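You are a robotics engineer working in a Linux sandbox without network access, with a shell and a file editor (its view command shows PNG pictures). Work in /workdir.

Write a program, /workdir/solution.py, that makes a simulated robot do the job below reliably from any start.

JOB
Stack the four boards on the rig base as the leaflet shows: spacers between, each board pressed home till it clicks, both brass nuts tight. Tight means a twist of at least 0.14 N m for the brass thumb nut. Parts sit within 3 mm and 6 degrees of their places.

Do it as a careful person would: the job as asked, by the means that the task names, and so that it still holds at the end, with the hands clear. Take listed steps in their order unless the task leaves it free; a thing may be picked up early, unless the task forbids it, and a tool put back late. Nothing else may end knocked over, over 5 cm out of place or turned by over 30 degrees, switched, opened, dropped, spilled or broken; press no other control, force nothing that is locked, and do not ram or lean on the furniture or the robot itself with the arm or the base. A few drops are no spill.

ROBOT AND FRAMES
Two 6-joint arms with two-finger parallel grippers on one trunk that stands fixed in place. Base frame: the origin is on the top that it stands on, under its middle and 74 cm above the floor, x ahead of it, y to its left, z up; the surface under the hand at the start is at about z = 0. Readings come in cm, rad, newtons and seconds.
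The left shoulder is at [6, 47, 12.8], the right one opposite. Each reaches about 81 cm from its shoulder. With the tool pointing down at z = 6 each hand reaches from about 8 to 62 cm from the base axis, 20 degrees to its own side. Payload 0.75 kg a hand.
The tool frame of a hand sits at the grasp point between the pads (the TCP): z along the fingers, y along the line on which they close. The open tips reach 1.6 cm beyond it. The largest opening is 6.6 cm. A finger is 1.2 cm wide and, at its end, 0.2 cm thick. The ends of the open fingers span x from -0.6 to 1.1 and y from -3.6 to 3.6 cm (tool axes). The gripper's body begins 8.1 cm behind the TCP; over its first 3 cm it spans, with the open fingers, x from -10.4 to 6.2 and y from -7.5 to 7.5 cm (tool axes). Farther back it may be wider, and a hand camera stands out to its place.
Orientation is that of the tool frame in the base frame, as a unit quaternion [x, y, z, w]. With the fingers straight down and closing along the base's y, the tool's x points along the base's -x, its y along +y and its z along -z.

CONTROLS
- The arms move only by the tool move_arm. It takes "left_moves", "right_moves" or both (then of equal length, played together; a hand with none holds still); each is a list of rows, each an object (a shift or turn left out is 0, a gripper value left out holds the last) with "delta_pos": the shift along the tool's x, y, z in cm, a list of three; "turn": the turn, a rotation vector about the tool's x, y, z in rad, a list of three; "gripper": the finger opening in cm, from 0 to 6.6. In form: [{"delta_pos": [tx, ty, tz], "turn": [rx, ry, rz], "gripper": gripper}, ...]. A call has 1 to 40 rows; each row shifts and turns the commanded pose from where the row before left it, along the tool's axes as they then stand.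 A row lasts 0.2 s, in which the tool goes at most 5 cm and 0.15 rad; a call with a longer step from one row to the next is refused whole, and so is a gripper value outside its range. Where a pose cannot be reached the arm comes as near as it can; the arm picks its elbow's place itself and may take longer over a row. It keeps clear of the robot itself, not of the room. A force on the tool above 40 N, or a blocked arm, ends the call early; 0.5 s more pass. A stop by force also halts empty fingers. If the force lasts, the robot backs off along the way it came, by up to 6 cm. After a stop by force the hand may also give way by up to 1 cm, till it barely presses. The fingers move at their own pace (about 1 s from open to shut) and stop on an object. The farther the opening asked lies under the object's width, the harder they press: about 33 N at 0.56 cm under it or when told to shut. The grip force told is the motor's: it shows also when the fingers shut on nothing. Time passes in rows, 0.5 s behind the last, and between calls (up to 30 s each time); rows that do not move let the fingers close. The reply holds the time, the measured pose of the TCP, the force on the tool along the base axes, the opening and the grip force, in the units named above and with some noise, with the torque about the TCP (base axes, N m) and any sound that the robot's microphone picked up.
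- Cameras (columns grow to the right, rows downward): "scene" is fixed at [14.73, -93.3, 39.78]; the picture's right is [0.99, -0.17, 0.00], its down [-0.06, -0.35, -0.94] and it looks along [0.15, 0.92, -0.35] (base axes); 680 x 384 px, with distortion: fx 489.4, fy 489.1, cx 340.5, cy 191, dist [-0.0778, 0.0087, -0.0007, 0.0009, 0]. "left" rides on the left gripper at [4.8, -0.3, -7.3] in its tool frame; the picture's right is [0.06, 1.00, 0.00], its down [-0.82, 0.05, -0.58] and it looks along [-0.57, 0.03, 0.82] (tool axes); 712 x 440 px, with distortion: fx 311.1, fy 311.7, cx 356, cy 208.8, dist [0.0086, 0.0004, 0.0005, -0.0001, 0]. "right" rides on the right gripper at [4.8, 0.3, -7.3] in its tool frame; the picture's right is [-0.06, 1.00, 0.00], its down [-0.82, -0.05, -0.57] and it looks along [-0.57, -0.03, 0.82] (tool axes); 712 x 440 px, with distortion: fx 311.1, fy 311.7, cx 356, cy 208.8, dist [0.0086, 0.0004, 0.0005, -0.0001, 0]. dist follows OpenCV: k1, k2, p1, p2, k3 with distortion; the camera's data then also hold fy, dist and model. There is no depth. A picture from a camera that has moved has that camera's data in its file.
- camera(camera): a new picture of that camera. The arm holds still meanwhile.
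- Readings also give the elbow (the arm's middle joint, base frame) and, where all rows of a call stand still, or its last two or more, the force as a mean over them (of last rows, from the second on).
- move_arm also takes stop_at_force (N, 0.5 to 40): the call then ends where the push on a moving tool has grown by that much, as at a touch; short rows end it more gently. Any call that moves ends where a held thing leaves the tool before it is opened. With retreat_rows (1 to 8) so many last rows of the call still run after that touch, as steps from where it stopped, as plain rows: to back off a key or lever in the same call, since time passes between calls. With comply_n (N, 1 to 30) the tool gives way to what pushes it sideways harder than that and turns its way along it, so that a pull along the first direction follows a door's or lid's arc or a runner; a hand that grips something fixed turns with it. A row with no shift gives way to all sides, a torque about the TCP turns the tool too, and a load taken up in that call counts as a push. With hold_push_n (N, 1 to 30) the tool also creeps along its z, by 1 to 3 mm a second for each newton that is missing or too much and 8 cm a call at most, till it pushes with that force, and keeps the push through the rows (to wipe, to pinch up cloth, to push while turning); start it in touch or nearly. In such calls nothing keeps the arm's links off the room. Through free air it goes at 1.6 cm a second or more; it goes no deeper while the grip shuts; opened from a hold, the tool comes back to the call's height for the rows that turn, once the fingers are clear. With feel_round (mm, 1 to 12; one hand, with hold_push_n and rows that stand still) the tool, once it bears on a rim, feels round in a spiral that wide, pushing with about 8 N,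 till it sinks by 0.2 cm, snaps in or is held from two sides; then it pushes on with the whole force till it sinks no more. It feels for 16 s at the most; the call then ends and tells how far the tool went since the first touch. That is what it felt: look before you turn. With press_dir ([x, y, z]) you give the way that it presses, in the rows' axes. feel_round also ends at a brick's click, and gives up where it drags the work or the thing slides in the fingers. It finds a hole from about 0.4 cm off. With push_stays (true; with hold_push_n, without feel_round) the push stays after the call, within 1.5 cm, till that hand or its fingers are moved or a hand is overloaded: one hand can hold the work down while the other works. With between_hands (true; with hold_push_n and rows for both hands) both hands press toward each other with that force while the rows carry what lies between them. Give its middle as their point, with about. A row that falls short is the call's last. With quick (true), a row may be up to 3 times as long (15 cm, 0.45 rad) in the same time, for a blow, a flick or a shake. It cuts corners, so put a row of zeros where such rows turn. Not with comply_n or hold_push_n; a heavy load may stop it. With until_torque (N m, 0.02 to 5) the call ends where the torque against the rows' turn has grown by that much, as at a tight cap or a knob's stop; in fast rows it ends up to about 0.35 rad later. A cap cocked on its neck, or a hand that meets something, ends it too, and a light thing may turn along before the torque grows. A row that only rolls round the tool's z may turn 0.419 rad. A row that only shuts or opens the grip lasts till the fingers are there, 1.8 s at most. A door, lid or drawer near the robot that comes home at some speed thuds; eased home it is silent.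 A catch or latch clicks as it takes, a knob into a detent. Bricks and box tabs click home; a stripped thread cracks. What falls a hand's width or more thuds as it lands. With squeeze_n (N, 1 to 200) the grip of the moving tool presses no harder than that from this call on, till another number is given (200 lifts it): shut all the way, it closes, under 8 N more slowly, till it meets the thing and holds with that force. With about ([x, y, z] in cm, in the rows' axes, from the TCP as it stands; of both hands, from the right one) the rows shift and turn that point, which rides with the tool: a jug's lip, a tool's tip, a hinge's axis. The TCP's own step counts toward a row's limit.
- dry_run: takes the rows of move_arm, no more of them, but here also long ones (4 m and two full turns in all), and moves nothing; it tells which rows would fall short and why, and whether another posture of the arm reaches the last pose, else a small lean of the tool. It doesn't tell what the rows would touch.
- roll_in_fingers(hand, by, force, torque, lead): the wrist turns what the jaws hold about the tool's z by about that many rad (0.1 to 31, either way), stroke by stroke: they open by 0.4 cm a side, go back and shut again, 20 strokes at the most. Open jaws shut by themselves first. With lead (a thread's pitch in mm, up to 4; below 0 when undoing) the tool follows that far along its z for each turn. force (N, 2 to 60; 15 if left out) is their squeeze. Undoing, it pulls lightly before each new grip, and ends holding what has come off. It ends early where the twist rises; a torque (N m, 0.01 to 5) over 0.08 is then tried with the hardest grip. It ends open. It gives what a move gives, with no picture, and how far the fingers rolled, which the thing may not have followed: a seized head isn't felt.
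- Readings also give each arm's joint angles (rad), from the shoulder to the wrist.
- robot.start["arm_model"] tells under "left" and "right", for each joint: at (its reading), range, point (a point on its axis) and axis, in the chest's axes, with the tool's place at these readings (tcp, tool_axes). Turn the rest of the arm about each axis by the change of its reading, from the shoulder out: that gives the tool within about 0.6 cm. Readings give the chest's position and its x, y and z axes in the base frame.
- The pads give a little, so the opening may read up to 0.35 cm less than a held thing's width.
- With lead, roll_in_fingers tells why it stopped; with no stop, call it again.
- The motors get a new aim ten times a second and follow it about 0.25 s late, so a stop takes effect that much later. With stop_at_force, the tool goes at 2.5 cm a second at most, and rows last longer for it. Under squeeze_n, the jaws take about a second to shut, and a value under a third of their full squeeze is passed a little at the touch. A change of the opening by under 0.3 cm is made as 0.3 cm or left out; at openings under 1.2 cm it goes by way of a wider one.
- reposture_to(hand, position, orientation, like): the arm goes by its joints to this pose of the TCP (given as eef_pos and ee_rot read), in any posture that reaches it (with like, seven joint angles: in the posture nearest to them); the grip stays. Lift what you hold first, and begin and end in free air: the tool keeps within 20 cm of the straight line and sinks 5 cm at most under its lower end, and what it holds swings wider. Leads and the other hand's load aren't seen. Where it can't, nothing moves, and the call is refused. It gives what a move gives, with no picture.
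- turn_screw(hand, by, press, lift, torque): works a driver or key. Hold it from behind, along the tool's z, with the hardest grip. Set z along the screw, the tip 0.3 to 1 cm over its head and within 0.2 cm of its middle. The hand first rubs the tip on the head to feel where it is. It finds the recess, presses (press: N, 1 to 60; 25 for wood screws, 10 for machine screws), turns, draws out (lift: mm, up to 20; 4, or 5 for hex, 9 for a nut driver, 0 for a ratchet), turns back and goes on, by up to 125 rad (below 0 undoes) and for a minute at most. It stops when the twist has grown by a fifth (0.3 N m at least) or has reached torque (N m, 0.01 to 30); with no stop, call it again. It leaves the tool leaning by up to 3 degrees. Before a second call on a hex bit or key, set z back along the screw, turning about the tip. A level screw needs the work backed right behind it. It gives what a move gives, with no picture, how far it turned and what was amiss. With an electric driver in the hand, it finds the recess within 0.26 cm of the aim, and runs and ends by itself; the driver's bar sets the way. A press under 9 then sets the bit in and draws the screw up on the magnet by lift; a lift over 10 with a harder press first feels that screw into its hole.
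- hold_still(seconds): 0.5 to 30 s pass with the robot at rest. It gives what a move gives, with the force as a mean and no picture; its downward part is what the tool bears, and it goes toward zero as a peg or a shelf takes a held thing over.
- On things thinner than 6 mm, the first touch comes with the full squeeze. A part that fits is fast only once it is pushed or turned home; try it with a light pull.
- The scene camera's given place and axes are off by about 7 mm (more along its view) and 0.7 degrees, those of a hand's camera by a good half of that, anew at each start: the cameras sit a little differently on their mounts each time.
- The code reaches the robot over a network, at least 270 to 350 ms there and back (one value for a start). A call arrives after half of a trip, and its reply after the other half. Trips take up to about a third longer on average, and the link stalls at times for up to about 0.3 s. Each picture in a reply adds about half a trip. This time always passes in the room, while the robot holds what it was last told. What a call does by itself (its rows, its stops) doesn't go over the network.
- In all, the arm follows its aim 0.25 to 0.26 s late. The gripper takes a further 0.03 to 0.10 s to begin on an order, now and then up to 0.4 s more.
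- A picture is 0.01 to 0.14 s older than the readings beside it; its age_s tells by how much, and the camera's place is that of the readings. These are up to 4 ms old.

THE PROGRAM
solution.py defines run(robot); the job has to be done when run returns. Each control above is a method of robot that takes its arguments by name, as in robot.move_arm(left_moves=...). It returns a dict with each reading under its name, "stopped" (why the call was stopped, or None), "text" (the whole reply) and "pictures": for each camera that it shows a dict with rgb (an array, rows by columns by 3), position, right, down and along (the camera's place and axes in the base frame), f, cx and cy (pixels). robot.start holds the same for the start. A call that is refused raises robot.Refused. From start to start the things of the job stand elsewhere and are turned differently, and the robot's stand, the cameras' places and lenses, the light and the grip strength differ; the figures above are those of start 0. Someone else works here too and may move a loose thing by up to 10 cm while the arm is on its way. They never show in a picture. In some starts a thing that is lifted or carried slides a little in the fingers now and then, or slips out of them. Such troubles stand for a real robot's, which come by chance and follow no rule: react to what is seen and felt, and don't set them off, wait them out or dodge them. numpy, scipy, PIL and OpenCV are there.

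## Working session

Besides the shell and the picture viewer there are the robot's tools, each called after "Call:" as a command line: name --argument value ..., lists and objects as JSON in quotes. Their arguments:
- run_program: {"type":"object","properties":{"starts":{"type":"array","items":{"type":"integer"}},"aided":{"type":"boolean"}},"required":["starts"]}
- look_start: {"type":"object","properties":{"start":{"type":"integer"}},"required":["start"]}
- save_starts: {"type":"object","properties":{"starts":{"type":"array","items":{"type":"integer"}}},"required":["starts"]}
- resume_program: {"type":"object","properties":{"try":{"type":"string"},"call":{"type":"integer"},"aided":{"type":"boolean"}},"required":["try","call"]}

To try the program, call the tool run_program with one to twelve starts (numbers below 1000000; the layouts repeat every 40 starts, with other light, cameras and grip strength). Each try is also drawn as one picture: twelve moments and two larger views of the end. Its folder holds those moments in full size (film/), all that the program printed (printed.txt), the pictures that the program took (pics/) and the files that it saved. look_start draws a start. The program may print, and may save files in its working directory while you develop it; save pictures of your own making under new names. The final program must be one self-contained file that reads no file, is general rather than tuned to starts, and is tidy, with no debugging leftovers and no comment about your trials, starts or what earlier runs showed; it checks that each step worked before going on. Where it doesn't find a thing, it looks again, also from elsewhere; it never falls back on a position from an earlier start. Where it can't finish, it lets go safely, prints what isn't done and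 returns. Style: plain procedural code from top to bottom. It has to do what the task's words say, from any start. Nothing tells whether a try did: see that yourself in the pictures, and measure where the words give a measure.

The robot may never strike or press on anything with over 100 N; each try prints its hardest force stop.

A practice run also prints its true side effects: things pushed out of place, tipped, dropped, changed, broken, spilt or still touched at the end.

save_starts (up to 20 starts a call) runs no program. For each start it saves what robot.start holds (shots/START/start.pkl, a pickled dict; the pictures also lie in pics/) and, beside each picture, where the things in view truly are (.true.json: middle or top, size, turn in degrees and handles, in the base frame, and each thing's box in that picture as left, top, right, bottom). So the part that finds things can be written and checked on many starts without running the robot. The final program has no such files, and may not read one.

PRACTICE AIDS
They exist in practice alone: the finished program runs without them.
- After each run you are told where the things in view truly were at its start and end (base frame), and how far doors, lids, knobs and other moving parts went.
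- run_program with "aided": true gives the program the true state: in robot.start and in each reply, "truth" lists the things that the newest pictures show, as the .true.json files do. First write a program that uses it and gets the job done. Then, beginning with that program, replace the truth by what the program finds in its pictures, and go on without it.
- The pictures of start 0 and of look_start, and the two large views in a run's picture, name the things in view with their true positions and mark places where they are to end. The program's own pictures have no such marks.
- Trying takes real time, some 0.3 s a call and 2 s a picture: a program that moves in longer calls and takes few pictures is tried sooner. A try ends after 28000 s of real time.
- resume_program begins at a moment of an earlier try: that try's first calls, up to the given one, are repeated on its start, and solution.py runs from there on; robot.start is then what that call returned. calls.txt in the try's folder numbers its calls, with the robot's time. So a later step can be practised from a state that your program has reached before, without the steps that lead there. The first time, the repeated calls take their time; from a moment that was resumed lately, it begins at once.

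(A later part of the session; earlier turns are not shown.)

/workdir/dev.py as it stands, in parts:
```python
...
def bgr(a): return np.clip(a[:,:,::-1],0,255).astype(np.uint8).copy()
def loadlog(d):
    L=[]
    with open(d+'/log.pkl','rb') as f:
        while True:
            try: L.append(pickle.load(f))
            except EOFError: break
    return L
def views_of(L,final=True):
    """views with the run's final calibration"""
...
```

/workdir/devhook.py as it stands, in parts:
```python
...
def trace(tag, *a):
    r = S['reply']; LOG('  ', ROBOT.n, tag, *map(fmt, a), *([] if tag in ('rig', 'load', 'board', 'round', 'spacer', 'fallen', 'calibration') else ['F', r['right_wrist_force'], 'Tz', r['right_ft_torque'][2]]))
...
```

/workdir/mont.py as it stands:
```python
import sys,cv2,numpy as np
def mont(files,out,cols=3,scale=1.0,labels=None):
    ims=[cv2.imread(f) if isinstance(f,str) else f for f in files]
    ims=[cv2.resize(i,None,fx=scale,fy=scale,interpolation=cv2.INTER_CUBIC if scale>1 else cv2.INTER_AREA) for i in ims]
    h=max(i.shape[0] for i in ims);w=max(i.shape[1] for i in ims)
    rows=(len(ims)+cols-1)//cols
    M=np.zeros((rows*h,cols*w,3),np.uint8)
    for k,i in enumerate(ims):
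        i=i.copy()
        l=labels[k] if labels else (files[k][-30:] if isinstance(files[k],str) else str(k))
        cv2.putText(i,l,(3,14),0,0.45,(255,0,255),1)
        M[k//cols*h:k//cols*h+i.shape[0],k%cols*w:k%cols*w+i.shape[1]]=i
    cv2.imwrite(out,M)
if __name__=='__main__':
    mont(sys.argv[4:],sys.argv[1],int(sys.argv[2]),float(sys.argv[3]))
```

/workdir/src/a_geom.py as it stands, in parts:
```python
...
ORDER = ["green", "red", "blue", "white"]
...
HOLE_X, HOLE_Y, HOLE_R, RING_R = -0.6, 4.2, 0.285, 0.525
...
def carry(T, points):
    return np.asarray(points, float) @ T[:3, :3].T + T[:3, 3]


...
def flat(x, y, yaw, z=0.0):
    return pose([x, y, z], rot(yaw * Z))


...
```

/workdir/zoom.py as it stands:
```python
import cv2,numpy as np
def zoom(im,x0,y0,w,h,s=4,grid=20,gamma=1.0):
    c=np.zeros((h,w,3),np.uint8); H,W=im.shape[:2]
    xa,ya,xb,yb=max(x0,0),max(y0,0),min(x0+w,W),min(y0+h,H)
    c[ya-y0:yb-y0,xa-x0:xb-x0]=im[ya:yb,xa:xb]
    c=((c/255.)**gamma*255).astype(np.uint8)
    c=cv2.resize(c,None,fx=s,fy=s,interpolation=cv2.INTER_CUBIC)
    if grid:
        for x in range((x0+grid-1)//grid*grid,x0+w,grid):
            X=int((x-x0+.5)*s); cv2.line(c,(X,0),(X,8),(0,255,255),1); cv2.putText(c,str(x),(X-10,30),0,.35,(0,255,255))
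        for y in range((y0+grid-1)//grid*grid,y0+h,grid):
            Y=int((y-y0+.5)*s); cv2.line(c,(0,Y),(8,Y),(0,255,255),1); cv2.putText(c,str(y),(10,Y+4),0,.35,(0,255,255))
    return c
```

View /workdir/tmp/o.png

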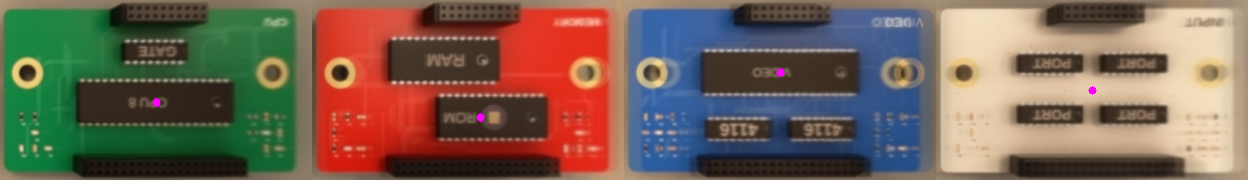

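Call:
run_program --starts '[4,19,35,25,32,8,6,7,10,12,13,16]' --aided true

```text
start 4: the program ran to its end; ended at 1068 s after 550 calls; force stops 0; side effects: none; picture: runs/025_start4/film.png
truly, at the start (base frame, cm): nylon spacer middle [21.6, -20.3, 0.8], turned -58.0 degrees; nylon spacer middle [29.7, -41.2, 0.8], turned -119.0 degrees; nylon spacer middle [27.5, -19.4, 0.8], turned -74.0 degrees; nylon spacer middle [26.5, -36.5, 0.8], turned -71.0 degrees; nylon spacer middle [24.2, -12.3, 0.8], turned -93.0 degrees; nylon spacer middle [37.9, -50.5, 0.8], turned -113.0 degrees; nylon spacer middle [38.0, 0.5, 0.8], turned 108.0 degrees; nylon spacer middle [29.1, -48.1, 0.8], turned 179.0 degrees; green rig board middle [45.9, -43.7, 1.1], turned -97.0 degrees; red rig board middle [35.0, -10.4, 1.1], turned -106.0 degrees; blue rig board middle [36.0, -41.8, 1.1], turned -86.0 degrees; white rig board middle [46.5, -13.7, 1.1], turned -95.0 degrees; brass thumb nut middle [27.4, -25.2, 0.9], turned -106.0 degrees; brass thumb nut middle [22.6, -25.3, 0.9], turned -77.0 degrees; thumb nut middle [28.0, 31.2, 11.4], turned -90.0 degrees; card stand middle [27.0, 39.0, 2.2], turned -90.0 degrees
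truly, at the end (base frame, cm): nylon spacer middle [34.9, -31.2, 7.7], turned -119.0 degrees; nylon spacer middle [35.0, -31.1, 2.6], turned -138.0 degrees; nylon spacer middle [35.0, -31.2, 6.0], turned -90.0 degrees; nylon spacer middle [35.0, -31.1, 4.3], turned -179.0 degrees; green rig board middle [35.5, -27.0, 3.5], turned -90.0 degrees; red rig board middle [35.5, -27.0, 5.2], turned -90.0 degrees; blue rig board middle [35.5, -27.0, 6.9], turned -90.0 degrees; white rig board middle [35.5, -27.0, 8.6], turned -90.0 degrees; brass thumb nut middle [34.9, -22.8, 9.5], turned -104.0 degrees; brass thumb nut middle [35.0, -31.2, 9.5], turned -136.0 degrees; thumb nut middle [28.0, 31.2, 11.4], turned -90.0 degrees; card stand middle [27.0, 39.0, 2.2], turned -90.0 degrees; rig base middle [35.5, -27.0, 4.8], turned -90.0 degrees; cage lid middle [28.0, 24.0, 11.5], turned -90.0 degrees; card cage middle [28.0, 24.0, 5.8], turned -90.0 degrees; thumb nut middle [28.0, 16.8, 11.4], turned -90.0 degrees
The four boards are stacked and clicked home, and both nuts are tight.

start 19: the program ran to its end; ended at 1232 s after 631 calls; force stops 0; side effects: none; picture: runs/025_start19/film.png
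truly, at the start (base frame, cm): nylon spacer middle [27.8, -11.2, 0.8], turned -114.0 degrees; nylon spacer middle [17.4, -16.7, 0.8], turned 83.0 degrees; nylon spacer middle [16.5, -6.1, 0.8], turned -78.0 degrees; nylon spacer middle [34.1, -22.1, 0.8], turned -97.0 degrees; nylon spacer middle [22.7, 3.7, 0.8], turned -57.0 degrees; nylon spacer middle [23.1, -28.1, 0.8], turned -66.0 degrees; nylon spacer middle [20.0, -0.6, 0.8], turned -52.0 degrees; nylon spacer middle [24.9, -36.1, 0.8], turned 76.0 degrees; green rig board middle [42.1, -26.7, 1.1], turned -91.0 degrees; red rig board middle [32.9, 4.9, 1.1], turned -86.0 degrees; blue rig board middle [33.8, -31.4, 1.1], turned -79.0 degrees; white rig board middle [41.1, 4.6, 1.1], turned -89.0 degrees; brass thumb nut middle [23.1, -14.5, 0.9], turned -114.0 degrees; brass thumb nut middle [18.4, -11.7, 0.9], turned 1.0 degrees; rig base middle [35.5, -12.0, 4.8], turned -90.0 degrees; black cartridge middle [27.0, -57.6, 0.9], turned -84.0 degrees
truly, at the end (base frame, cm): nylon spacer middle [34.9, -16.3, 6.0], turned -115.0 degrees; nylon spacer middle [35.0, -7.9, 6.0], turned 12.0 degrees; nylon spacer middle [35.1, -8.0, 7.7], turned -179.0 degrees; nylon spacer middle [35.0, -16.4, 4.3], turned -140.0 degrees; nylon spacer middle [35.1, -7.9, 2.6], turned -114.0 degrees; nylon spacer middle [35.1, -8.0, 4.3], turned -132.0 degrees; nylon spacer middle [34.9, -16.3, 2.6], turned 44.0 degrees; green rig board middle [35.6, -12.1, 3.5], turned -91.0 degrees; red rig board middle [35.6, -12.1, 5.2], turned -91.0 degrees; blue rig board middle [35.6, -12.1, 6.9], turned -91.0 degrees; white rig board middle [35.6, -12.1, 8.6], turned -91.0 degrees; brass thumb nut middle [34.9, -16.3, 9.5],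 turned -166.0 degrees; brass thumb nut middle [35.1, -7.9, 9.5], turned -69.0 degrees; cage lid middle [28.0, 39.0, 11.5], turned -90.0 degrees; thumb nut middle [28.0, 31.8, 11.4], turned -90.0 degrees; processor card middle [28.0, 43.2, 6.6], turned -90.0 degrees
The four boards are stacked and clicked home, and both nuts are tight.

start 35: the program ran to its end; ended at 1011 s after 504 calls; force stops 0; side effects: none; picture: runs/025_start35/film.png
truly, at the start (base frame, cm): nylon spacer middle [26.6, -22.5, 0.8], turned -83.0 degrees; nylon spacer middle [25.0, -26.0, 0.8], turned -108.0 degrees; nylon spacer middle [24.2, -9.8, 0.8], turned -119.0 degrees; nylon spacer middle [26.8, -30.7, 0.8], turned -115.0 degrees; nylon spacer middle [16.6, -9.2, 0.8], turned -60.0 degrees; nylon spacer middle [26.2, -38.9, 0.8], turned -158.0 degrees; nylon spacer middle [22.0, 0.4, 0.8], turned -92.0 degrees; nylon spacer middle [17.1, -36.5, 0.8], turned -85.0 degrees; green rig board middle [43.9, -39.4, 1.1], turned -142.0 degrees; red rig board middle [35.0, -7.2, 1.1], turned -114.0 degrees; blue rig board middle [32.5, -38.3, 1.1], turned -92.0 degrees; white rig board middle [45.3, -16.8, 1.1], turned -91.0 degrees; brass thumb nut middle [27.1, -18.7, 0.9], turned -96.0 degrees; brass thumb nut middle [19.8, -26.2, 0.9], turned 83.0 degrees; thumb nut middle [28.0, 36.2, 11.4], turned -90.0 degrees; cage lid middle [28.0, 29.0, 11.5], turned -90.0 degrees
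truly, at the end (base frame, cm): nylon spacer middle [34.9, -26.1, 4.3], turned 179.0 degrees; nylon spacer middle [35.0, -26.1, 2.6], turned -151.0 degrees; nylon spacer middle [35.0, -26.1, 7.7], turned -135.0 degrees; nylon spacer middle [34.9, -26.2, 6.0], turned -133.0 degrees; green rig board middle [35.6, -21.9, 3.5], turned -90.0 degrees; red rig board middle [35.6, -21.9, 5.2], turned -90.0 degrees; blue rig board middle [35.6, -21.9, 6.9], turned -90.0 degrees; white rig board middle [35.6, -21.9, 8.6], turned -90.0 degrees; brass thumb nut middle [35.0, -17.7, 9.5], turned -91.0 degrees; brass thumb nut middle [34.9, -26.1, 9.5], turned 27.0 degrees; thumb nut middle [28.0, 36.2, 11.4], turned -90.0 degrees; cage lid middle [28.0, 29.0, 11.5], turned -90.0 degrees; card stand middle [27.0, 44.0, 2.2], turned -90.0 degrees; rig base middle [35.6, -21.9, 4.8], turned -90.0 degrees; card cage middle [28.0, 29.0, 5.8], turned -90.0 degrees; thumb nut middle [28.0, 21.8, 11.4], turned -90.0 degrees
The four boards are stacked and clicked home, and both nuts are tight.

start 25: the program ran to its end; ended at 1096 s after 526 calls; force stops 0; side effects: none; picture: runs/025_start25/film.png
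truly, at the start (base frame, cm): nylon spacer middle [27.8, -6.6, 0.8], turned -56.0 degrees; nylon spacer middle [20.9, -20.0, 0.8], turned -74.0 degrees; nylon spacer middle [19.1, -9.0, 0.8], turned 101.0 degrees; nylon spacer middle [21.6, -26.7, 0.8], turned -103.0 degrees; nylon spacer middle [39.0, -0.4, 0.8], turned -58.0 degrees; nylon spacer middle [25.8, -28.7, 0.8], turned -97.0 degrees; nylon spacer middle [23.6, 3.5, 0.8], turned -80.0 degrees; nylon spacer middle [31.6, -37.0, 0.8], turned -78.0 degrees; green rig board middle [41.0, -27.9, 1.1], turned -89.0 degrees; red rig board middle [32.3, 8.5, 1.1], turned -97.0 degrees; blue rig board middle [32.4, -26.7, 1.1], turned 101.0 degrees; white rig board middle [43.5, 7.8, 1.1], turned -84.0 degrees; brass thumb nut middle [25.7, -10.1, 0.9], turned -87.0 degrees; brass thumb nut middle [22.9, -15.5, 0.9], turned -106.0 degrees; black cartridge middle [27.0, -57.6, 0.9], turned -84.0 degrees; red tray middle [28.3, 21.4, 1.3], turned -90.0 degrees
truly, at the end (base frame, cm): nylon spacer middle [34.6, -16.0, 7.7], turned -61.0 degrees; nylon spacer middle [34.6, -16.0, 6.0], turned -137.0 degrees; nylon spacer middle [34.8, -7.6, 7.7], turned 30.0 degrees; nylon spacer middle [34.9, -7.6, 6.0], turned -162.0 degrees; nylon spacer middle [34.6, -16.1, 2.6], turned -93.0 degrees; nylon spacer middle [34.8, -7.6, 2.6], turned -136.0 degrees; nylon spacer middle [34.9, -7.6, 4.3], turned -148.0 degrees; nylon spacer middle [34.7, -16.0, 4.3], turned -96.0 degrees; green rig board middle [35.4, -11.8, 3.5], turned -91.0 degrees; red rig board middle [35.4, -11.8, 5.2], turned -92.0 degrees; blue rig board middle [35.4, -11.8, 6.9], turned -92.0 degrees; white rig board middle [35.4, -11.8, 8.6],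 turned -92.0 degrees; brass thumb nut middle [34.7, -16.0, 9.5], turned -92.0 degrees; brass thumb nut middle [34.9, -7.6, 9.5], turned -158.0 degrees; cage lid middle [28.0, 39.0, 11.5], turned -90.0 degrees; thumb nut middle [28.0, 31.8, 11.4], turned -90.0 degrees
The four boards are stacked and clicked home, and both nuts are tight.

start 32: the program ran to its end; ended at 987 s after 495 calls; force stops 0; side effects: none; picture: runs/025_start32/film.png
truly, at the start (base frame, cm): nylon spacer middle [23.7, -7.3, 0.8], turned -120.0 degrees; nylon spacer middle [19.7, -15.5, 0.8], turned -75.0 degrees; nylon spacer middle [11.5, -15.8, 0.8], turned 136.0 degrees; nylon spacer middle [19.6, -26.4, 0.8], turned -114.0 degrees; nylon spacer middle [15.1, -2.3, 0.8], turned -59.0 degrees; nylon spacer middle [9.1, -31.5, 0.8], turned 154.0 degrees; nylon spacer middle [13.7, 0.8, 0.8], turned -120.0 degrees; nylon spacer middle [16.8, -40.6, 0.8], turned -79.0 degrees; green rig board middle [41.2, -36.1, 1.1], turned -122.0 degrees; red rig board middle [27.6, 2.0, 1.1], turned -86.0 degrees; blue rig board middle [30.3, -38.1, 1.1], turned -91.0 degrees; white rig board middle [40.9, 1.3, 1.1], turned -69.0 degrees; brass thumb nut middle [15.7, -16.8, 0.9], turned 162.0 degrees; brass thumb nut middle [17.1, -10.8, 0.9], turned -83.0 degrees; rig base middle [30.5, -17.0, 4.8], turned -90.0 degrees; red tray middle [23.3, 16.4, 1.3], turned -90.0 degrees
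truly, at the end (base frame, cm): nylon spacer middle [29.9, -21.1, 2.6], turned 151.0 degrees; nylon spacer middle [29.9, -21.1, 6.0], turned 56.0 degrees; nylon spacer middle [29.9, -21.1, 4.3], turned -136.0 degrees; nylon spacer middle [29.9, -21.1, 7.7], turned 160.0 degrees; green rig board middle [30.5, -16.9, 3.5], turned -90.0 degrees; red rig board middle [30.5, -16.9, 5.2], turned -90.0 degrees; blue rig board middle [30.5, -16.9, 6.9], turned -90.0 degrees; white rig board middle [30.5, -16.9, 8.6], turned -90.0 degrees; brass thumb nut middle [29.9, -21.1, 9.5], turned 90.0 degrees; brass thumb nut middle [29.9, -12.7, 9.5], turned -155.0 degrees; cage lid middle [23.0, 34.0, 11.5], turned -90.0 degrees; thumb nut middle [23.0, 26.8, 11.4], turned -90.0 degrees; card cage middle [23.0, 34.0, 5.8], turned -90.0 degrees; rig base middle [30.5, -16.9, 4.8], turned -90.0 degrees; red tray middle [23.3, 16.4, 1.3], turned -90.0 degrees; leaflet middle [59.0, 34.0, 13.3], turned -90.0 degrees
The four boards are stacked and clicked home, and both nuts are tight.

start 8: the program ran to its end; ended at 1027 s after 516 calls; force stops 0; side effects: none; picture: runs/025_start8/film.png
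truly, at the start (base frame, cm): nylon spacer middle [24.5, -22.5, 0.8], turned -121.0 degrees; nylon spacer middle [29.0, -42.3, 0.8], turned -101.0 degrees; nylon spacer middle [26.8, -7.2, 0.8], turned -128.0 degrees; green rig board middle [45.8, -34.1, 1.1], turned -89.0 degrees; red rig board middle [32.6, -11.1, 1.1], turned -97.0 degrees; blue rig board middle [35.7, -42.1, 1.1], turned -90.0 degrees; white rig board middle [46.8, -16.0, 1.1], turned -85.0 degrees; brass thumb nut middle [25.9, -26.6, 0.9], turned -74.0 degrees; brass thumb nut middle [21.4, -28.2, 0.9], turned 152.0 degrees; thumb nut middle [28.0, 31.2, 11.4], turned -90.0 degrees; card stand middle [27.0, 39.0, 2.2], turned -90.0 degrees; cage lid middle [28.0, 24.0, 11.5], turned -90.0 degrees; rig base middle [35.5, -27.0, 4.8], turned -90.0 degrees; card cage middle [28.0, 24.0, 5.8], turned -90.0 degrees; thumb nut middle [28.0, 16.8, 11.4], turned -90.0 degrees; leaflet middle [64.0, 24.0, 13.3], turned -90.0 degrees
truly, at the end (base frame, cm): green rig board middle [35.5, -26.9, 3.5], turned -90.0 degrees; red rig board middle [35.5, -26.9, 5.2], turned -90.0 degrees; blue rig board middle [35.5, -26.9, 6.9], turned -90.0 degrees; white rig board middle [35.5, -26.9, 8.6], turned -90.0 degrees; brass thumb nut middle [34.9, -31.1, 9.5], turned -91.0 degrees; brass thumb nut middle [34.9, -22.7, 9.5], turned 88.0 degrees; thumb nut middle [28.0, 31.2, 11.4], turned -90.0 degrees; rig base middle [35.5, -26.9, 4.8], turned -90.0 degrees; card stand middle [27.0, 39.0, 2.2], turned -90.0 degrees; cage lid middle [28.0, 24.0, 11.5], turned -90.0 degrees; card cage middle [28.0, 24.0, 5.8], turned -90.0 degrees; thumb nut middle [28.0, 16.8, 11.4], turned -90.0 degrees; leaflet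 middle [64.0, 24.0, 13.3], turned -90.0 degrees; leaflet middle [63.0, -30.9, 13.3], turned -92.0 degrees; black cartridge middle [27.0, -72.6, 0.9], turned -84.0 degrees
The four boards are stacked and clicked home, and both nuts are tight.

start 6: the program ran to its end; ended at 1047 s after 550 calls; force stops 0; side effects: none; picture: runs/025_start6/film.png
truly, at the start (base frame, cm): nylon spacer middle [18.7, -18.7, 0.8], turned -65.0 degrees; nylon spacer middle [22.2, -30.9, 0.8], turned -102.0 degrees; nylon spacer middle [25.5, -8.4, 0.8], turned -99.0 degrees; nylon spacer middle [19.3, -29.8, 0.8], turned -108.0 degrees; nylon spacer middle [18.5, -11.5, 0.8], turned -23.0 degrees; nylon spacer middle [25.8, -30.4, 0.8], turned -114.0 degrees; nylon spacer middle [35.6, -11.2, 0.8], turned -96.0 degrees; nylon spacer middle [37.6, -46.3, 0.8], turned -71.0 degrees; green rig board middle [44.9, -40.6, 1.1], turned -82.0 degrees; red rig board middle [33.1, -2.1, 1.1], turned -99.0 degrees; blue rig board middle [34.3, -38.3, 1.1], turned -108.0 degrees; white rig board middle [46.3, -11.4, 1.1], turned -84.0 degrees; brass thumb nut middle [25.3, -19.4, 0.9], turned 161.0 degrees; brass thumb nut middle [24.5, -25.5, 0.9], turned -95.0 degrees; red tray middle [28.3, 11.4, 1.3], turned -90.0 degrees; thumb nut middle [28.0, 21.8, 11.4], turned -90.0 degrees
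truly, at the end (base frame, cm): nylon spacer middle [34.9, -26.1, 6.0], turned -134.0 degrees; nylon spacer middle [34.9, -17.8, 4.3], turned -171.0 degrees; nylon spacer middle [35.0, -26.1, 7.7], turned -70.0 degrees; nylon spacer middle [34.9, -26.2, 4.3], turned -150.0 degrees; nylon spacer middle [34.8, -17.7, 2.6], turned 0.0 degrees; nylon spacer middle [34.9, -26.1, 2.6], turned -73.0 degrees; green rig board middle [35.5, -21.9, 3.5], turned -90.0 degrees; red rig board middle [35.5, -21.9, 5.2], turned -90.0 degrees; blue rig board middle [35.5, -21.9, 6.9], turned -90.0 degrees; white rig board middle [35.5, -21.9, 8.6], turned -90.0 degrees; brass thumb nut middle [34.9, -17.7, 9.5], turned 144.0 degrees; brass thumb nut middle [34.9, -26.1, 9.5], turned -135.0 degrees; cage lid middle [28.0, 29.0, 11.5], turned -90.0 degrees; thumb nut middle [28.0, 21.8, 11.4], turned -90.0 degrees; card cage middle [28.0, 29.0, 5.8], turned -90.0 degrees; rig base middle [35.5, -21.9, 4.8], turned -90.0 degrees
The four boards are stacked and clicked home, and both nuts are tight.

start 7: the program ran to its end; ended at 944 s after 501 calls; force stops 0; side effects: none; picture: runs/025_start7/film.png
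truly, at the start (base frame, cm): nylon spacer middle [21.6, -28.9, 0.8], turned -111.0 degrees; green rig board middle [36.8, -32.2, 1.1], turned -88.0 degrees; red rig board middle [28.6, -1.7, 1.1], turned -100.0 degrees; blue rig board middle [28.4, -32.0, 1.1], turned -87.0 degrees; white rig board middle [36.7, 3.8, 1.1], turned -88.0 degrees; brass thumb nut middle [19.4, -12.9, 0.9], turned -66.0 degrees; brass thumb nut middle [17.9, -21.5, 0.9], turned -89.0 degrees; thumb nut middle [23.0, 41.2, 11.4], turned -90.0 degrees; processor card middle [23.0, 38.2, 6.6], turned -90.0 degrees; cage lid middle [23.0, 34.0, 11.5], turned -90.0 degrees; new card middle [23.0, 35.4, 6.6], turned -90.0 degrees; program card middle [23.0, 32.6, 6.6], turned -90.0 degrees; leaflet middle [59.0, 34.0, 13.3], turned -90.0 degrees; card stand middle [22.0, 49.0, 2.2], turned -90.0 degrees; card cage middle [23.0, 34.0, 5.8], turned -90.0 degrees; serial card middle [23.0, 29.8, 6.6], turned -90.0 degrees
truly, at the end (base frame, cm): nylon spacer middle [29.9, -21.1, 6.0], turned 176.0 degrees; nylon spacer middle [29.9, -21.1, 7.7], turned -164.0 degrees; nylon spacer middle [29.9, -21.1, 2.6], turned -159.0 degrees; nylon spacer middle [29.9, -21.1, 4.3], turned -158.0 degrees; green rig board middle [30.5, -16.9, 3.5], turned -90.0 degrees; red rig board middle [30.5, -16.9, 5.2], turned -90.0 degrees; blue rig board middle [30.5, -16.9, 6.9], turned -90.0 degrees; white rig board middle [30.5, -16.9, 8.6], turned -90.0 degrees; brass thumb nut middle [29.9, -21.1, 9.5], turned -90.0 degrees; brass thumb nut middle [29.9, -12.7, 9.5], turned -137.0 degrees; thumb nut middle [23.0, 41.2, 11.4], turned -90.0 degrees; processor card middle [23.0, 38.2, 6.6], turned -90.0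 degrees; cage lid middle [23.0, 34.0, 11.5], turned -90.0 degrees; new card middle [23.0, 35.4, 6.6], turned -90.0 degrees; program card middle [23.0, 32.6, 6.6], turned -90.0 degrees; leaflet middle [59.0, 34.0, 13.3], turned -90.0 degrees
The four boards are stacked and clicked home, and both nuts are tight.

start 10: the program ran to its end; ended at 919 s after 487 calls; force stops 0; side effects: none; picture: runs/025_start10/film.png
truly, at the start (base frame, cm): nylon spacer middle [21.6, -19.0, 0.8], turned -91.0 degrees; nylon spacer middle [26.1, -26.7, 0.8], turned -92.0 degrees; nylon spacer middle [22.2, -9.7, 0.8], turned -75.0 degrees; nylon spacer middle [27.6, -32.7, 0.8], turned -108.0 degrees; nylon spacer middle [13.7, -14.3, 0.8], turned -80.0 degrees; nylon spacer middle [30.2, -45.1, 0.8], turned -111.0 degrees; nylon spacer middle [15.7, -3.6, 0.8], turned -55.0 degrees; nylon spacer middle [24.3, -39.0, 0.8], turned -99.0 degrees; green rig board middle [44.6, -37.5, 1.1], turned -93.0 degrees; red rig board middle [32.1, -5.6, 1.1], turned -94.0 degrees; blue rig board middle [36.2, -37.5, 1.1], turned -78.0 degrees; white rig board middle [42.6, -4.9, 1.1], turned -104.0 degrees; brass thumb nut middle [21.7, -26.5, 0.9], turned -112.0 degrees; brass thumb nut middle [25.2, -21.7, 0.9], turned -76.0 degrees; thumb nut middle [28.0, 36.2, 11.4], turned -90.0 degrees; cage lid middle [28.0, 29.0, 11.5], turned -90.0 degrees
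truly, at the end (base frame, cm): nylon spacer middle [34.8, -26.2, 4.3], turned -139.0 degrees; nylon spacer middle [34.8, -26.1, 7.7], turned -158.0 degrees; nylon spacer middle [34.8, -26.1, 2.6], turned -115.0 degrees; nylon spacer middle [34.8, -26.2, 6.0], turned -124.0 degrees; green rig board middle [35.5, -22.0, 3.5], turned -91.0 degrees; red rig board middle [35.5, -22.0, 5.2], turned -91.0 degrees; blue rig board middle [35.5, -22.0, 6.9], turned -91.0 degrees; white rig board middle [35.5, -22.0, 8.6], turned -91.0 degrees; brass thumb nut middle [35.0, -17.7, 9.5], turned -168.0 degrees; brass thumb nut middle [34.8, -26.1, 9.5], turned -90.0 degrees; thumb nut middle [28.0, 36.2, 11.4], turned -90.0 degrees; cage lid middle [28.0, 29.0, 11.5], turned -90.0 degrees; rig base middle [35.5, -22.0, 4.8], turned -91.0 degrees; card stand middle [27.0, 44.0, 2.2], turned -90.0 degrees; thumb nut middle [28.0, 21.8, 11.4], turned -90.0 degrees; card cage middle [28.0, 29.0, 5.8], turned -90.0 degrees
The four boards are stacked and clicked home, and both nuts are tight.

start 12: the program ran to its end; ended at 1137 s after 545 calls; force stops 0; side effects: none; picture: runs/025_start12/film.png
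truly, at the start (base frame, cm): nylon spacer middle [28.4, -12.1, 0.8], turned -102.0 degrees; nylon spacer middle [21.4, -32.7, 0.8], turned -94.0 degrees; nylon spacer middle [26.6, -18.4, 0.8], turned -94.0 degrees; nylon spacer middle [25.7, -22.2, 0.8], turned -121.0 degrees; nylon spacer middle [19.4, -14.6, 0.8], turned -107.0 degrees; nylon spacer middle [26.2, -39.4, 0.8], turned 81.0 degrees; nylon spacer middle [16.9, -2.7, 0.8], turned -62.0 degrees; nylon spacer middle [35.3, -48.5, 0.8], turned 166.0 degrees; green rig board middle [43.6, -42.4, 1.1], turned -85.0 degrees; red rig board middle [33.6, -7.6, 1.1], turned -90.0 degrees; blue rig board middle [33.6, -36.9, 1.1], turned -93.0 degrees; white rig board middle [41.5, -2.8, 1.1], turned -83.0 degrees; brass thumb nut middle [21.9, -19.2, 0.9], turned -103.0 degrees; brass thumb nut middle [21.4, -23.8, 0.9], turned -108.0 degrees; thumb nut middle [28.0, 36.2, 11.4], turned -90.0 degrees; card stand middle [27.0, 44.0, 2.2], turned -90.0 degrees
truly, at the end (base frame, cm): nylon spacer middle [34.9, -26.2, 2.6], turned -83.0 degrees; nylon spacer middle [35.0, -26.1, 4.3], turned -89.0 degrees; nylon spacer middle [35.0, -26.1, 6.0], turned -131.0 degrees; nylon spacer middle [35.0, -26.1, 7.7], turned -180.0 degrees; green rig board middle [35.5, -22.0, 3.5], turned -90.0 degrees; red rig board middle [35.5, -22.0, 5.2], turned -90.0 degrees; blue rig board middle [35.5, -22.0, 6.9], turned -90.0 degrees; white rig board middle [35.5, -22.0, 8.6], turned -90.0 degrees; brass thumb nut middle [34.9, -17.8, 9.5], turned -177.0 degrees; brass thumb nut middle [34.9, -26.2, 9.5], turned -165.0 degrees; thumb nut middle [28.0, 36.2, 11.4], turned -90.0 degrees; card stand middle [27.0, 44.0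, 2.2], turned -90.0 degrees; cage lid middle [28.0, 29.0, 11.5], turned -90.0 degrees; card cage middle [28.0, 29.0, 5.8], turned -90.0 degrees; thumb nut middle [28.0, 21.8, 11.4], turned -90.0 degrees; rig base middle [35.5, -22.0, 4.8], turned -90.0 degrees
The four boards are stacked and clicked home, and both nuts are tight.

start 13: the program ran to its end; ended at 952 s after 493 calls; force stops 0; side effects: none; picture: runs/025_start13/film.png
truly, at the start (base frame, cm): nylon spacer middle [21.3, -11.9, 0.8], turned -28.0 degrees; nylon spacer middle [19.2, -27.2, 0.8], turned -64.0 degrees; nylon spacer middle [20.8, -15.8, 0.8], turned -109.0 degrees; nylon spacer middle [26.3, -33.2, 0.8], turned -69.0 degrees; nylon spacer middle [14.9, -17.5, 0.8], turned -121.0 degrees; nylon spacer middle [22.0, -40.9, 0.8], turned -70.0 degrees; nylon spacer middle [36.4, 3.0, 0.8], turned -99.0 degrees; nylon spacer middle [23.5, -46.0, 0.8], turned 130.0 degrees; green rig board middle [42.8, -38.7, 1.1], turned -69.0 degrees; red rig board middle [31.6, -7.1, 1.1], turned -96.0 degrees; blue rig board middle [32.0, -39.4, 1.1], turned -93.0 degrees; white rig board middle [42.4, -3.9, 1.1], turned -83.0 degrees; brass thumb nut middle [27.0, -16.8, 0.9], turned -95.0 degrees; brass thumb nut middle [24.0, -21.4, 0.9], turned -130.0 degrees; red tray middle [28.3, 11.4, 1.3], turned -90.0 degrees; thumb nut middle [28.0, 21.8, 11.4], turned -90.0 degrees
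truly, at the end (base frame, cm): nylon spacer middle [34.9, -17.7, 7.7], turned -180.0 degrees; nylon spacer middle [34.9, -26.2, 2.6], turned -157.0 degrees; green rig board middle [35.5, -21.9, 3.5], turned -90.0 degrees; red rig board middle [35.5, -21.9, 5.2], turned -90.0 degrees; blue rig board middle [35.5, -21.9, 6.9], turned -90.0 degrees; white rig board middle [35.5, -21.9, 8.6], turned -90.0 degrees; brass thumb nut middle [34.9, -17.7, 9.5], turned -89.0 degrees; brass thumb nut middle [34.9, -26.1, 9.5], turned -150.0 degrees; cage lid middle [28.0, 29.0, 11.5], turned -90.0 degrees; thumb nut middle [28.0, 21.8, 11.4], turned -90.0 degrees; card cage middle [28.0, 29.0, 5.8], turned -90.0 degrees; rig base middle [35.5, -21.9, 4.8], turned -90.0 degrees; red tray middle [28.3, 11.4, 1.3], turned -90.0 degrees; leaflet middle [61.6, -30.4, 13.3], turned -93.0 degrees; black cartridge middle [27.0, -67.6, 0.9], turned -84.0 degrees; leaflet middle [64.0, 29.0, 13.3], turned -90.0 degrees
The four boards are stacked and clicked home, and both nuts are tight.

start 16: the program ran to its end; ended at 941 s after 482 calls; force stops 0; side effects: none; picture: runs/025_start16/film.png
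truly, at the start (base frame, cm): nylon spacer middle [27.0, -18.2, 0.8], turned 7.0 degrees; nylon spacer middle [26.3, -23.3, 0.8], turned -80.0 degrees; nylon spacer middle [30.2, -11.7, 0.8], turned -99.0 degrees; nylon spacer middle [29.2, -37.8, 0.8], turned 173.0 degrees; nylon spacer middle [13.9, -14.1, 0.8], turned -88.0 degrees; nylon spacer middle [30.2, -33.3, 0.8], turned -60.0 degrees; nylon spacer middle [26.9, -9.1, 0.8], turned -122.0 degrees; nylon spacer middle [21.1, -36.0, 0.8], turned -104.0 degrees; green rig board middle [46.7, -40.8, 1.1], turned -104.0 degrees; red rig board middle [33.2, -1.8, 1.1], turned -77.0 degrees; blue rig board middle [38.0, -41.9, 1.1], turned -95.0 degrees; white rig board middle [44.8, -6.6, 1.1], turned -82.0 degrees; brass thumb nut middle [20.8, -20.7, 0.9], turned -114.0 degrees; brass thumb nut middle [22.3, -27.2, 0.9], turned -98.0 degrees; cage lid middle [28.0, 29.0, 11.5], turned -90.0 degrees; new card middle [28.0, 30.4, 6.6], turned -90.0 degrees
truly, at the end (base frame, cm): nylon spacer middle [34.9, -26.1, 7.7], turned 5.0 degrees; nylon spacer middle [34.9, -26.1, 6.0], turned -92.0 degrees; green rig board middle [35.6, -21.9, 3.5], turned -90.0 degrees; red rig board middle [35.6, -21.9, 5.2], turned -90.0 degrees; blue rig board middle [35.6, -21.9, 6.9], turned -90.0 degrees; white rig board middle [35.6, -21.9, 8.6], turned -90.0 degrees; brass thumb nut middle [34.9, -17.7, 9.5], turned 165.0 degrees; brass thumb nut middle [35.0, -26.1, 9.5], turned -162.0 degrees; cage lid middle [28.0, 29.0, 11.5], turned -90.0 degrees; new card middle [28.0, 30.4, 6.6], turned -90.0 degrees; program card middle [28.0, 27.6, 6.6], turned -90.0 degrees; card cage middle [28.0, 29.0, 5.8], turned -90.0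 degrees; serial card middle [28.0, 24.8, 6.6], turned -90.0 degrees; thumb nut middle [28.0, 21.8, 11.4], turned -90.0 degrees; rig base middle [35.6, -21.9, 4.8], turned -90.0 degrees; leaflet middle [64.0, 29.0, 13.3], turned -90.0 degrees
The four boards are stacked and clicked home, and both nuts are tight.
```

```bash
cd /workdir; python3 tmp/stat.py '025_*' | cut -c1-600; cat tmp/turns.py; python3 tmp/turns.py '025_*' | cut -c1-200
```

```text
025_start10 []
025_start12 ['126:None stopped in row 1 (right hand): the force on the', '237:felt:board', '259:PUT:spacer', '333:felt:board']
025_start13 []
025_start16 ['201:None stopped in row 1 (right hand): the force on the']
025_start19 ['246:felt:board', '265:round 0.00', '265:MISSED:spacer', '331:felt:board', '332:PUT:board', '365:felt:board']
025_start25 ['161:felt:board', '223:felt:board', '289:PUT:board', '316:felt:board']
025_start32 ['87:felt:board', '116:None stopped in row 1 (right hand): the force on the', '160:felt:board', '228:felt:board']
025_start35 ['134:None stopped in row 1 (right hand): the force on the', '156:felt:board', '223:felt:board', '296:felt:board']
025_start4 ['69:None stopped in row 1 (right hand): the force on the', '249:felt:board']
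025_start6 ['106:MISSED:spacer', '237:felt:board', '340:PUT:nut']
025_start7 []
025_start8 []
[(('board', 'PUT'), 2), (('board', 'aligned'), 49), (('board', 'felt'), 16), (('board', 'further'), 1), (('board', 'n'), 48), (('nut', 'PUT'), 1), (('nut', 'aligned'), 25), (('nut', 'felt'), 3), (('nut', 'further'), 3), (('nut', 'n'), 24), (('press', '15', '0', '0'), 4), (('press', '15', '0', '1'), 44), (('press', '18', '0', '0'), 3), (('press', '18', '0', '1'), 1), (('press', '21', '0', '0'), 1), (('press', '21', '0', '1'), 2), (('press', '24', '0', '1'), 1), (('spacer', 'PUT'), 1), (('spacer', 'aligned'), 96), (('spacer', 'felt'), 15), (('spacer', 'further'), 6), (('spacer', 'n'), 96)]
{'spacer': array([0.5, 0.9, 1.2]), 'board': array([0.6, 1.1, 2.3]), 'nut': array([0.4, 0.6, 1.2])}
import sys,glob,re; sys.path.insert(0,'/workdir')
from dev import *
for d in sorted(glob.glob('runs/'+sys.argv[1])):
    L=loadlog(d); T=open(d+'/trace.txt').read(); out=[]
    for m in re.finditer(r'^(\d+) tighten',T,re.M):
        n=int(m.group(1)); e=re.search(r'(\d+) rolled tight',T[m.end():])
        if not e: out.append('none'); continue
        def at(n):
            for c in L:
                if c[0]=='call' and c[1]>=n and 'right_eef_pos' in c[4]:
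                    t=[x for x in c[4].get('truth',[]) if x['name']=='brass thumb nut' and x['centre'][2]>9 and np.hypot(*(np.array(x['centre'][:2])-c[4]['right_eef_pos'][:2]))<3]
                    r=[x for x in c[4].get('truth',[]) if x['name']=='rig base']
                    if t and r: return t[0]['yaw']-r[0]['yaw']
            return np.nan
        out.append('%.0f'%((at(n)-at(int(e.group(1))+2)+180)%360-180))
    print(d[5:],out,end='; ')
025_start10 ['1', '1']; 025_start12 ['-1', '13']; 025_start13 ['0', '0']; 025_start16 ['15', '15']; 025_start19 ['0', '0']; 025_start25 ['1', '-1']; 025_start32 ['0', '0']; 025_start35 ['0', '0']; 025
```

```bash
cd /workdir; python3 tmp/turns.py '025_*' | cut -c185-; echo; grep -h "force on the" runs/025_*/trace.txt | cut -c40-150 | head -3; python3 - <<'EOF'
import glob,re,numpy as np
np.set_printoptions(suppress=True,linewidth=200,precision=1)
for f in sorted(glob.glob('runs/025*/trace.txt')):
    k=None; row=[]
    for l in open(f):
        w=l.split()
        if len(w)<2: continue
        if w[1]=='put_on': k=w[2]
        if k in('green','red','blue','white') and w[1] in('aligned','down','felt','seated','PUT'):
            m=re.search(r'\[(.*?)\]',l); v=np.array(m.group(1).split(),float)
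            if w[1]=='aligned': row=[f[10:17],w[0],k,'al',v[[0,1,5]]]; fl=False
            if w[1]=='down': row+=['dn',v[[0,1,2,5]]]
            if w[1]=='felt': row+=['felt',v[[0,1,2,5]]]; fl=True
            if w[1] in('seated','PUT') and (fl or w[1]=='PUT'): print(*row,w[1],v[[0,1,5]] if w[1]=='seated' else '')
EOF
```

```text
 ['0', '0']; 025_start4 ['0', '0']; 025_start6 ['0', '6']; 025_start7 ['0', '0']; 025_start8 ['-1', '0']; 

(right hand): the force on the tool changed by as much as was asked; the commanded pose now l 1.01
(right hand): the force on the tool changed by as much as was asked; the commanded pose now l 1.03
(right hand): the force on the tool changed by as much as was asked; the commanded pose now l 1.02
tart12/ 235 blue al [-0.4 -0.2  0.2] dn [-2.2 -1.8 -1.  -0.1] felt [-0.3  0.8 26.4  0.2] seated [0.4 0.7 0.1]
tart12/ 331 white al [0.5 0.3 0.2] dn [-3.  -2.9 -1.3 -0.1] felt [-0.1  1.6  5.2 -0.3] seated [0.2 1.5 0.1]
tart19/ 244 blue al [ 0.2  0.2 -0. ] dn [-2.9 -1.6 -1.  -0.1] felt [ 1.1  1.9 26.3 -0.4] seated [0.4 0.6 0.2]Traceback (most recent call last):
  File "<stdin>", line 10, in <module>
ValueError: could not convert string to float: '1.6,'
```

```bash
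cd /workdir; cat > tmp/felt.py <<'EOF'
import glob,re,sys,numpy as np
np.set_printoptions(suppress=True,linewidth=200,precision=1)
for f in sorted(glob.glob('runs/%s/trace.txt'%sys.argv[1])):
    k=None; row=[]
    for l in open(f):
        w=l.split()
        if len(w)<2: continue
        if w[1]=='put_on': k=w[2]; row=[]
        if k in('green','red','blue','white') and w[1] in('aligned','down','felt','seated','PUT'):
            v=np.array(re.search(r'\[(.*?)\]',l).group(1).replace(',',' ').split(),float)
            if w[1]=='aligned': row=[f.split('start')[1][:2],w[0],k,'al',v[[0,1,5]]]; fl=False
            if w[1]=='down': row+=['dn',v[[0,1,2]]]
            if w[1]=='felt': row+=['felt',v[[0,1,2,5]]]; fl=True
            if w[1]=='PUT' or w[1]=='seated' and fl: print(*row,w[1],v[[0,1,5]] if w[1]=='seated' else '')
EOF
python3 tmp/felt.py '025*'; awk '$1>=274 && $1<=289' runs/025_start25/trace.txt | cut -c1-130;  awk '$1>=252 && $1<=259' runs/025_start12/trace.txt | cut -c1-130; awk '$1>=333 && $1<=340' runs/025_start6/trace.txt | cut -c1-130
```

```text
12 235 blue al [-0.4 -0.2  0.2] dn [-2.2 -1.8 -1. ] felt [-0.3  0.8 26.4  0.2] seated [0.4 0.7 0.1]
12 331 white al [0.5 0.3 0.2] dn [-3.  -2.9 -1.3] felt [-0.1  1.6  5.2 -0.3] seated [0.2 1.5 0.1]
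19 244 blue al [ 0.2  0.2 -0. ] dn [-2.9 -1.6 -1. ] felt [ 1.1  1.9 26.3 -0.4] seated [0.4 0.6 0.2]
19 328 white al [-0.5  1.2  0. ] dn [-0.8 -0.6  1.3] felt [-0.4 -0.6  6.8 -0.2] PUT 
19 363 white al [0.2 0.9 0.1] dn [-1.5  0.3 -0.6] felt [1.2 2.2 5.6 0. ] seated [1.3 1.  0. ]
25 159 red al [-0.1 -0.5 -0.1] dn [ 0.1  0.1 -0.7] felt [ 0.7  3.5 39.4 -0.5] seated [ 0.9  2.2 -0.1]
25 221 blue al [ 0.1  0.2 -0.1] dn [-0.9  0.6 -0.6] felt [-0.2  2.1 23.2  0. ] seated [0.2 1.8 0. ]
PUT 
25 314 white al [-0.4  0.3  0.2] dn [-2.7 -1.2 -1.1] felt [0.9 0.4 5.5 0.1] seated [0.9 0.2 0.2]
32 85 green al [0.2 0.  0.1] dn [-0.9 -1.7 -1.1] felt [ 1.5  1.9 56.8 -0.5] seated [0.6 0.5 0.1]
32 158 red al [-0.1  0.8  0.1] dn [-1.6 -1.4 -1. ] felt [ 1.1  1.4 38.9  0.1] seated [ 0.7  0.9 -0.1]
32 226 blue al [ 0.6 -0.1  0.5] dn [-1.1 -1.8 -1.1] felt [ 1.3  1.  25.7 -0.5] seated [0.4 0.6 0.1]
35 154 red al [ 0.4 -0.2  0. ] dn [-1.9 -2.5 -1.3] felt [ 2.7  1.3 37.8 -0.3] seated [ 1.3  0.9 -0. ]
35 221 blue al [-0.7 -0.2 -0.2] dn [-0.3 -0.2 -1.4] felt [ 2.2  2.5 23.   1. ] seated [ 1.2  1.3 -0. ]
35 294 white al [-1.  -0.5  0.2] dn [-2.5 -1.2 -1.8] felt [ 1.9  2.1  5.  -0.6] seated [ 2.   1.6 -0.1]
4/ 247 blue al [-1.8 -1.4 -0.2] dn [-3.4 -2.1 -1. ] felt [-1.4 -0.9 26.4  0.2] seated [-0.5 -0.  -0.1]
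6/ 235 blue al [ 0.8  0.6 -0.1] dn [-0.1 -1.6 -0.9] felt [-1.8  0.7 26.3  0.7] seated [-1.2  0.9  0.2]
   287 load 0.82 87 [-0.6  0.4 -1.2  0.  -0.1  0.3]
   287 rig [(0.69, 18), (0.69, 18), (0.81, 13), (0.81, 13)] [-1.  -0.3  0.1 -0.  -0.   1.6]
   289 load 0.84 89 [ 0.  -0.  -0.  -0.1 -0.   0. ]
   289 PUT BACK F [1.2, 1.6, 2.5] Tz 0.0
   252 round 0.88 35 [-0.05 -0.09 -0.01]
   259 load 0.53 18 [ 5.9  1.2  0.   0.3 -0.9  0. ]
   259 rig [(0.88, 60), (0.88, 60), (0.88, 44), (0.88, 44)] [ 0.4  0.4  0.1 -0.  -0.  -0.2]
   259 PUT BACK F [1.4, 0.6, 3.6] Tz 0.06
   334 load 0.74 37 [-0.7 -0.5  0.6  0.1  1.1 -0. ]
   334 rig [(0.97, 84), (0.97, 84), (0.94, 45), (0.92, 44)] [ 0.3 -0.1  0.5 -0.   0.   0.1]
   338 aligned [ 0.1 -0.   0.7 -0.1 -0.3  0.2] F [-5.4, -2.1, -0.4] Tz 0.11
   339 down [-4.1 -1.3  1.4 -0.4  1.2 -0.1] F [4.0, 1.0, 12.6] Tz 0.07
   340 further [-4.9 -1.5  2.9 -0.5  1.6 -0.1] F [3.4, -0.5, 11.6] Tz 0.08
   340 PUT BACK F [3.4, -0.5, 11.6] Tz 0.08
```

```bash
cd /workdir; cat > tmp/bias.py <<'EOF'
import sys,glob,re,collections; sys.path.insert(0,'/workdir')
from dev import *
R=collections.defaultdict(list)
for d in sorted(sum([glob.glob('runs/'+g) for g in sys.argv[1:]],[])):
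    L=loadlog(d); calls={e[1]:e for e in L if e[0]=='call'}
    for l in open(d+'/trace.txt'):
        w=l.split()
        if len(w)<2: continue
        if w[1]=='put_on': k,rod=w[2],int(w[3])
        if w[1]=='aligned':
            v=np.array(re.search(r'\[(.*?)\]',l).group(1).split(),float); T=calls[int(w[0])][4].get('truth',[])
            r=[t for t in T if t['name']=='rig base']; p=[t for t in T if {'nut':'brass'}.get(k,k) in t['name'] and 9.8<t['centre'][2]<11.8 and np.hypot(*(np.array(t['centre'][:2])-calls[int(w[0])][4]['right_eef_pos'][:2]))<4]
            if not(r and p): continue
            rig=flat(*r[0]['centre'][:2],np.radians(r[0]['yaw']+90)); aim=carry(rig,[HOLE_X*abs(rod),rod*HOLE_Y,0])[:2]
            e=(np.array(p[0]['centre'][:2])-aim)*10+v[:2]
            R[k if rod else 'board'+('L' if calls[int(w[0])][4]['right_joint angles'][6]<0.6 else 'R')].append([*e,p[0]['tilt']%180,(p[0]['yaw']-r[0]['yaw']+v[5])*(rod==0)])
for k,v in R.items(): v=np.array(v); print(k,len(v),'mean',v.mean(0),'sd',v.std(0))
EOF
python3 tmp/bias.py '025_*' '024_*' '021_*'; python3 - <<'EOF'
import sys; sys.path.insert(0,'/workdir')
from dev import *
V=views_of(loadlog('runs/025_start25'),False); V2=views_of(loadlog('runs/025_start12'),False)
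mont([bgr(v['rgb']) for v in V if v['n'] in(287,)]+[bgr(v['rgb']) for v in V2 if v['n']==259],'tmp/o.png',2,.8,labels=[' ']*9)
EOF
```

```text
spacer 200 mean [-0.3   0.15  1.09  0.  ] sd [0.65 0.43 0.7  0.  ]
boardL 77 mean [ 0.18  0.42  0.17 -0.01] sd [1.11 0.98 0.41 0.21]
nut 48 mean [-0.12  0.03  1.42  0.  ] sd [0.43 0.39 0.93 0.  ]
boardR 16 mean [ 0.02  0.82  0.19 -0.03] sd [0.78 1.36 0.39 0.16]
```

View /workdir/tmp/o.png

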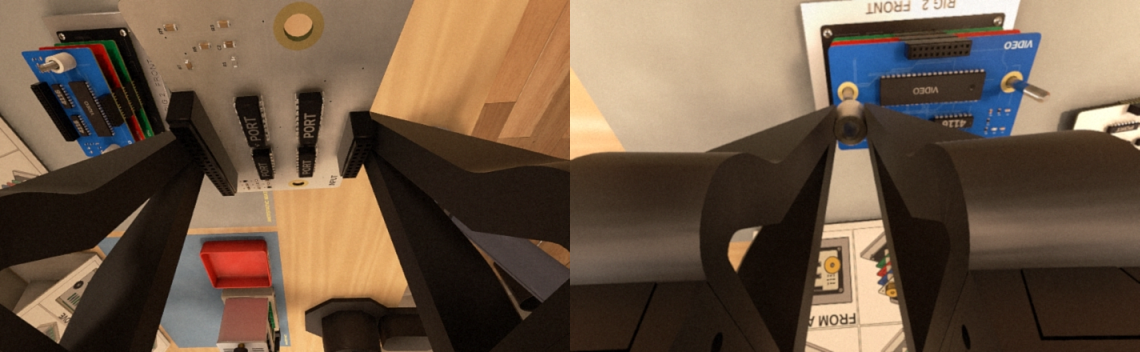

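```bash
cd /workdir; cat > tmp/bias2.py <<'EOF'
import sys,glob,re,collections; sys.path.insert(0,'/workdir')
from dev import *
R=[]
for di,d in enumerate(sorted(sum([glob.glob('runs/'+g) for g in sys.argv[1:]],[]))):
    L=loadlog(d); calls={e[1]:e for e in L if e[0]=='call'}; e=None
    for l in open(d+'/trace.txt'):
        w=l.split()
        if len(w)<2: continue
        if w[1]=='put_on': k,rod=w[2],int(w[3]); e=None; loads=[]
        if w[1] in('rig','load','aligned','board'): v=np.array(re.findall(r'\[([^\[\]]*?)\]',l)[-1 if w[1]=='rig' else 0].split(),float)
        if w[1]=='rig': side=v[:2]
        if w[1]=='aligned' and not rod:
            T=calls[int(w[0])][4].get('truth',[])
            r=[t for t in T if t['name']=='rig base']; p=[t for t in T if k in t['name'] and 9.8<t['centre'][2]<11.8]
            if r and p: e=(np.array(p[0]['centre'][:2])-r[0]['centre'][:2])*10+v[:2]; sd=side; r0=np.array(r[0]['centre'][:2]); q5=calls[int(w[0])][4]['right_joint angles'][6]
        if w[1]=='board' and e is not None:
            p=[t for t in calls[int(w[0])][4].get('truth',[]) if k in t['name'] and 'board' in t['name']]
            if p: R.append([di,ORDER.index(k),*e,*sd,*(v[:2]-10*(np.array(p[0]['centre'][:2])-r0)),q5])
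            e=None
R=np.array(R); e,sd,b=R[:,2:4],R[:,4:6],R[:,6:8]; print(len(R))
for nm,x in (('as is',e),('without side look',e-sd),('with posture look',e+b)): print(nm,x.mean(0),x.std(0))
print('side',sd.mean(0),sd.std(0),'b',b.mean(0),b.std(0))
for k in range(4): print(k,e[R[:,1]==k].mean(0),e[R[:,1]==k].std(0),(e-sd)[R[:,1]==k].std(0))
print('within run',np.std(np.vstack([e[R[:,0]==i]-e[R[:,0]==i].mean(0) for i in set(R[:,0])]),0))
EOF
python3 tmp/bias2.py '025_*' '024_*' '021_*'
```

```text
91
as is [0.14 0.48] [1.07 1.07]
without side look [0.24 0.48] [0.86 0.94]
with posture look [0.11 0.38] [0.97 0.96]
side [-0.1  0. ] [0.42 0.42] b [-0.03 -0.1 ] [0.52 0.43]
0 [0.03 0.17] [1.05 1.05] [0.82 0.95]
1 [0.26 0.56] [0.88 1.18] [0.72 0.97]
2 [0.   0.73] [1.13 1.  ] [0.94 0.86]
3 [0.29 0.44] [1.17 0.97] [0.91 0.93]
within run [0.46 0.57]
```

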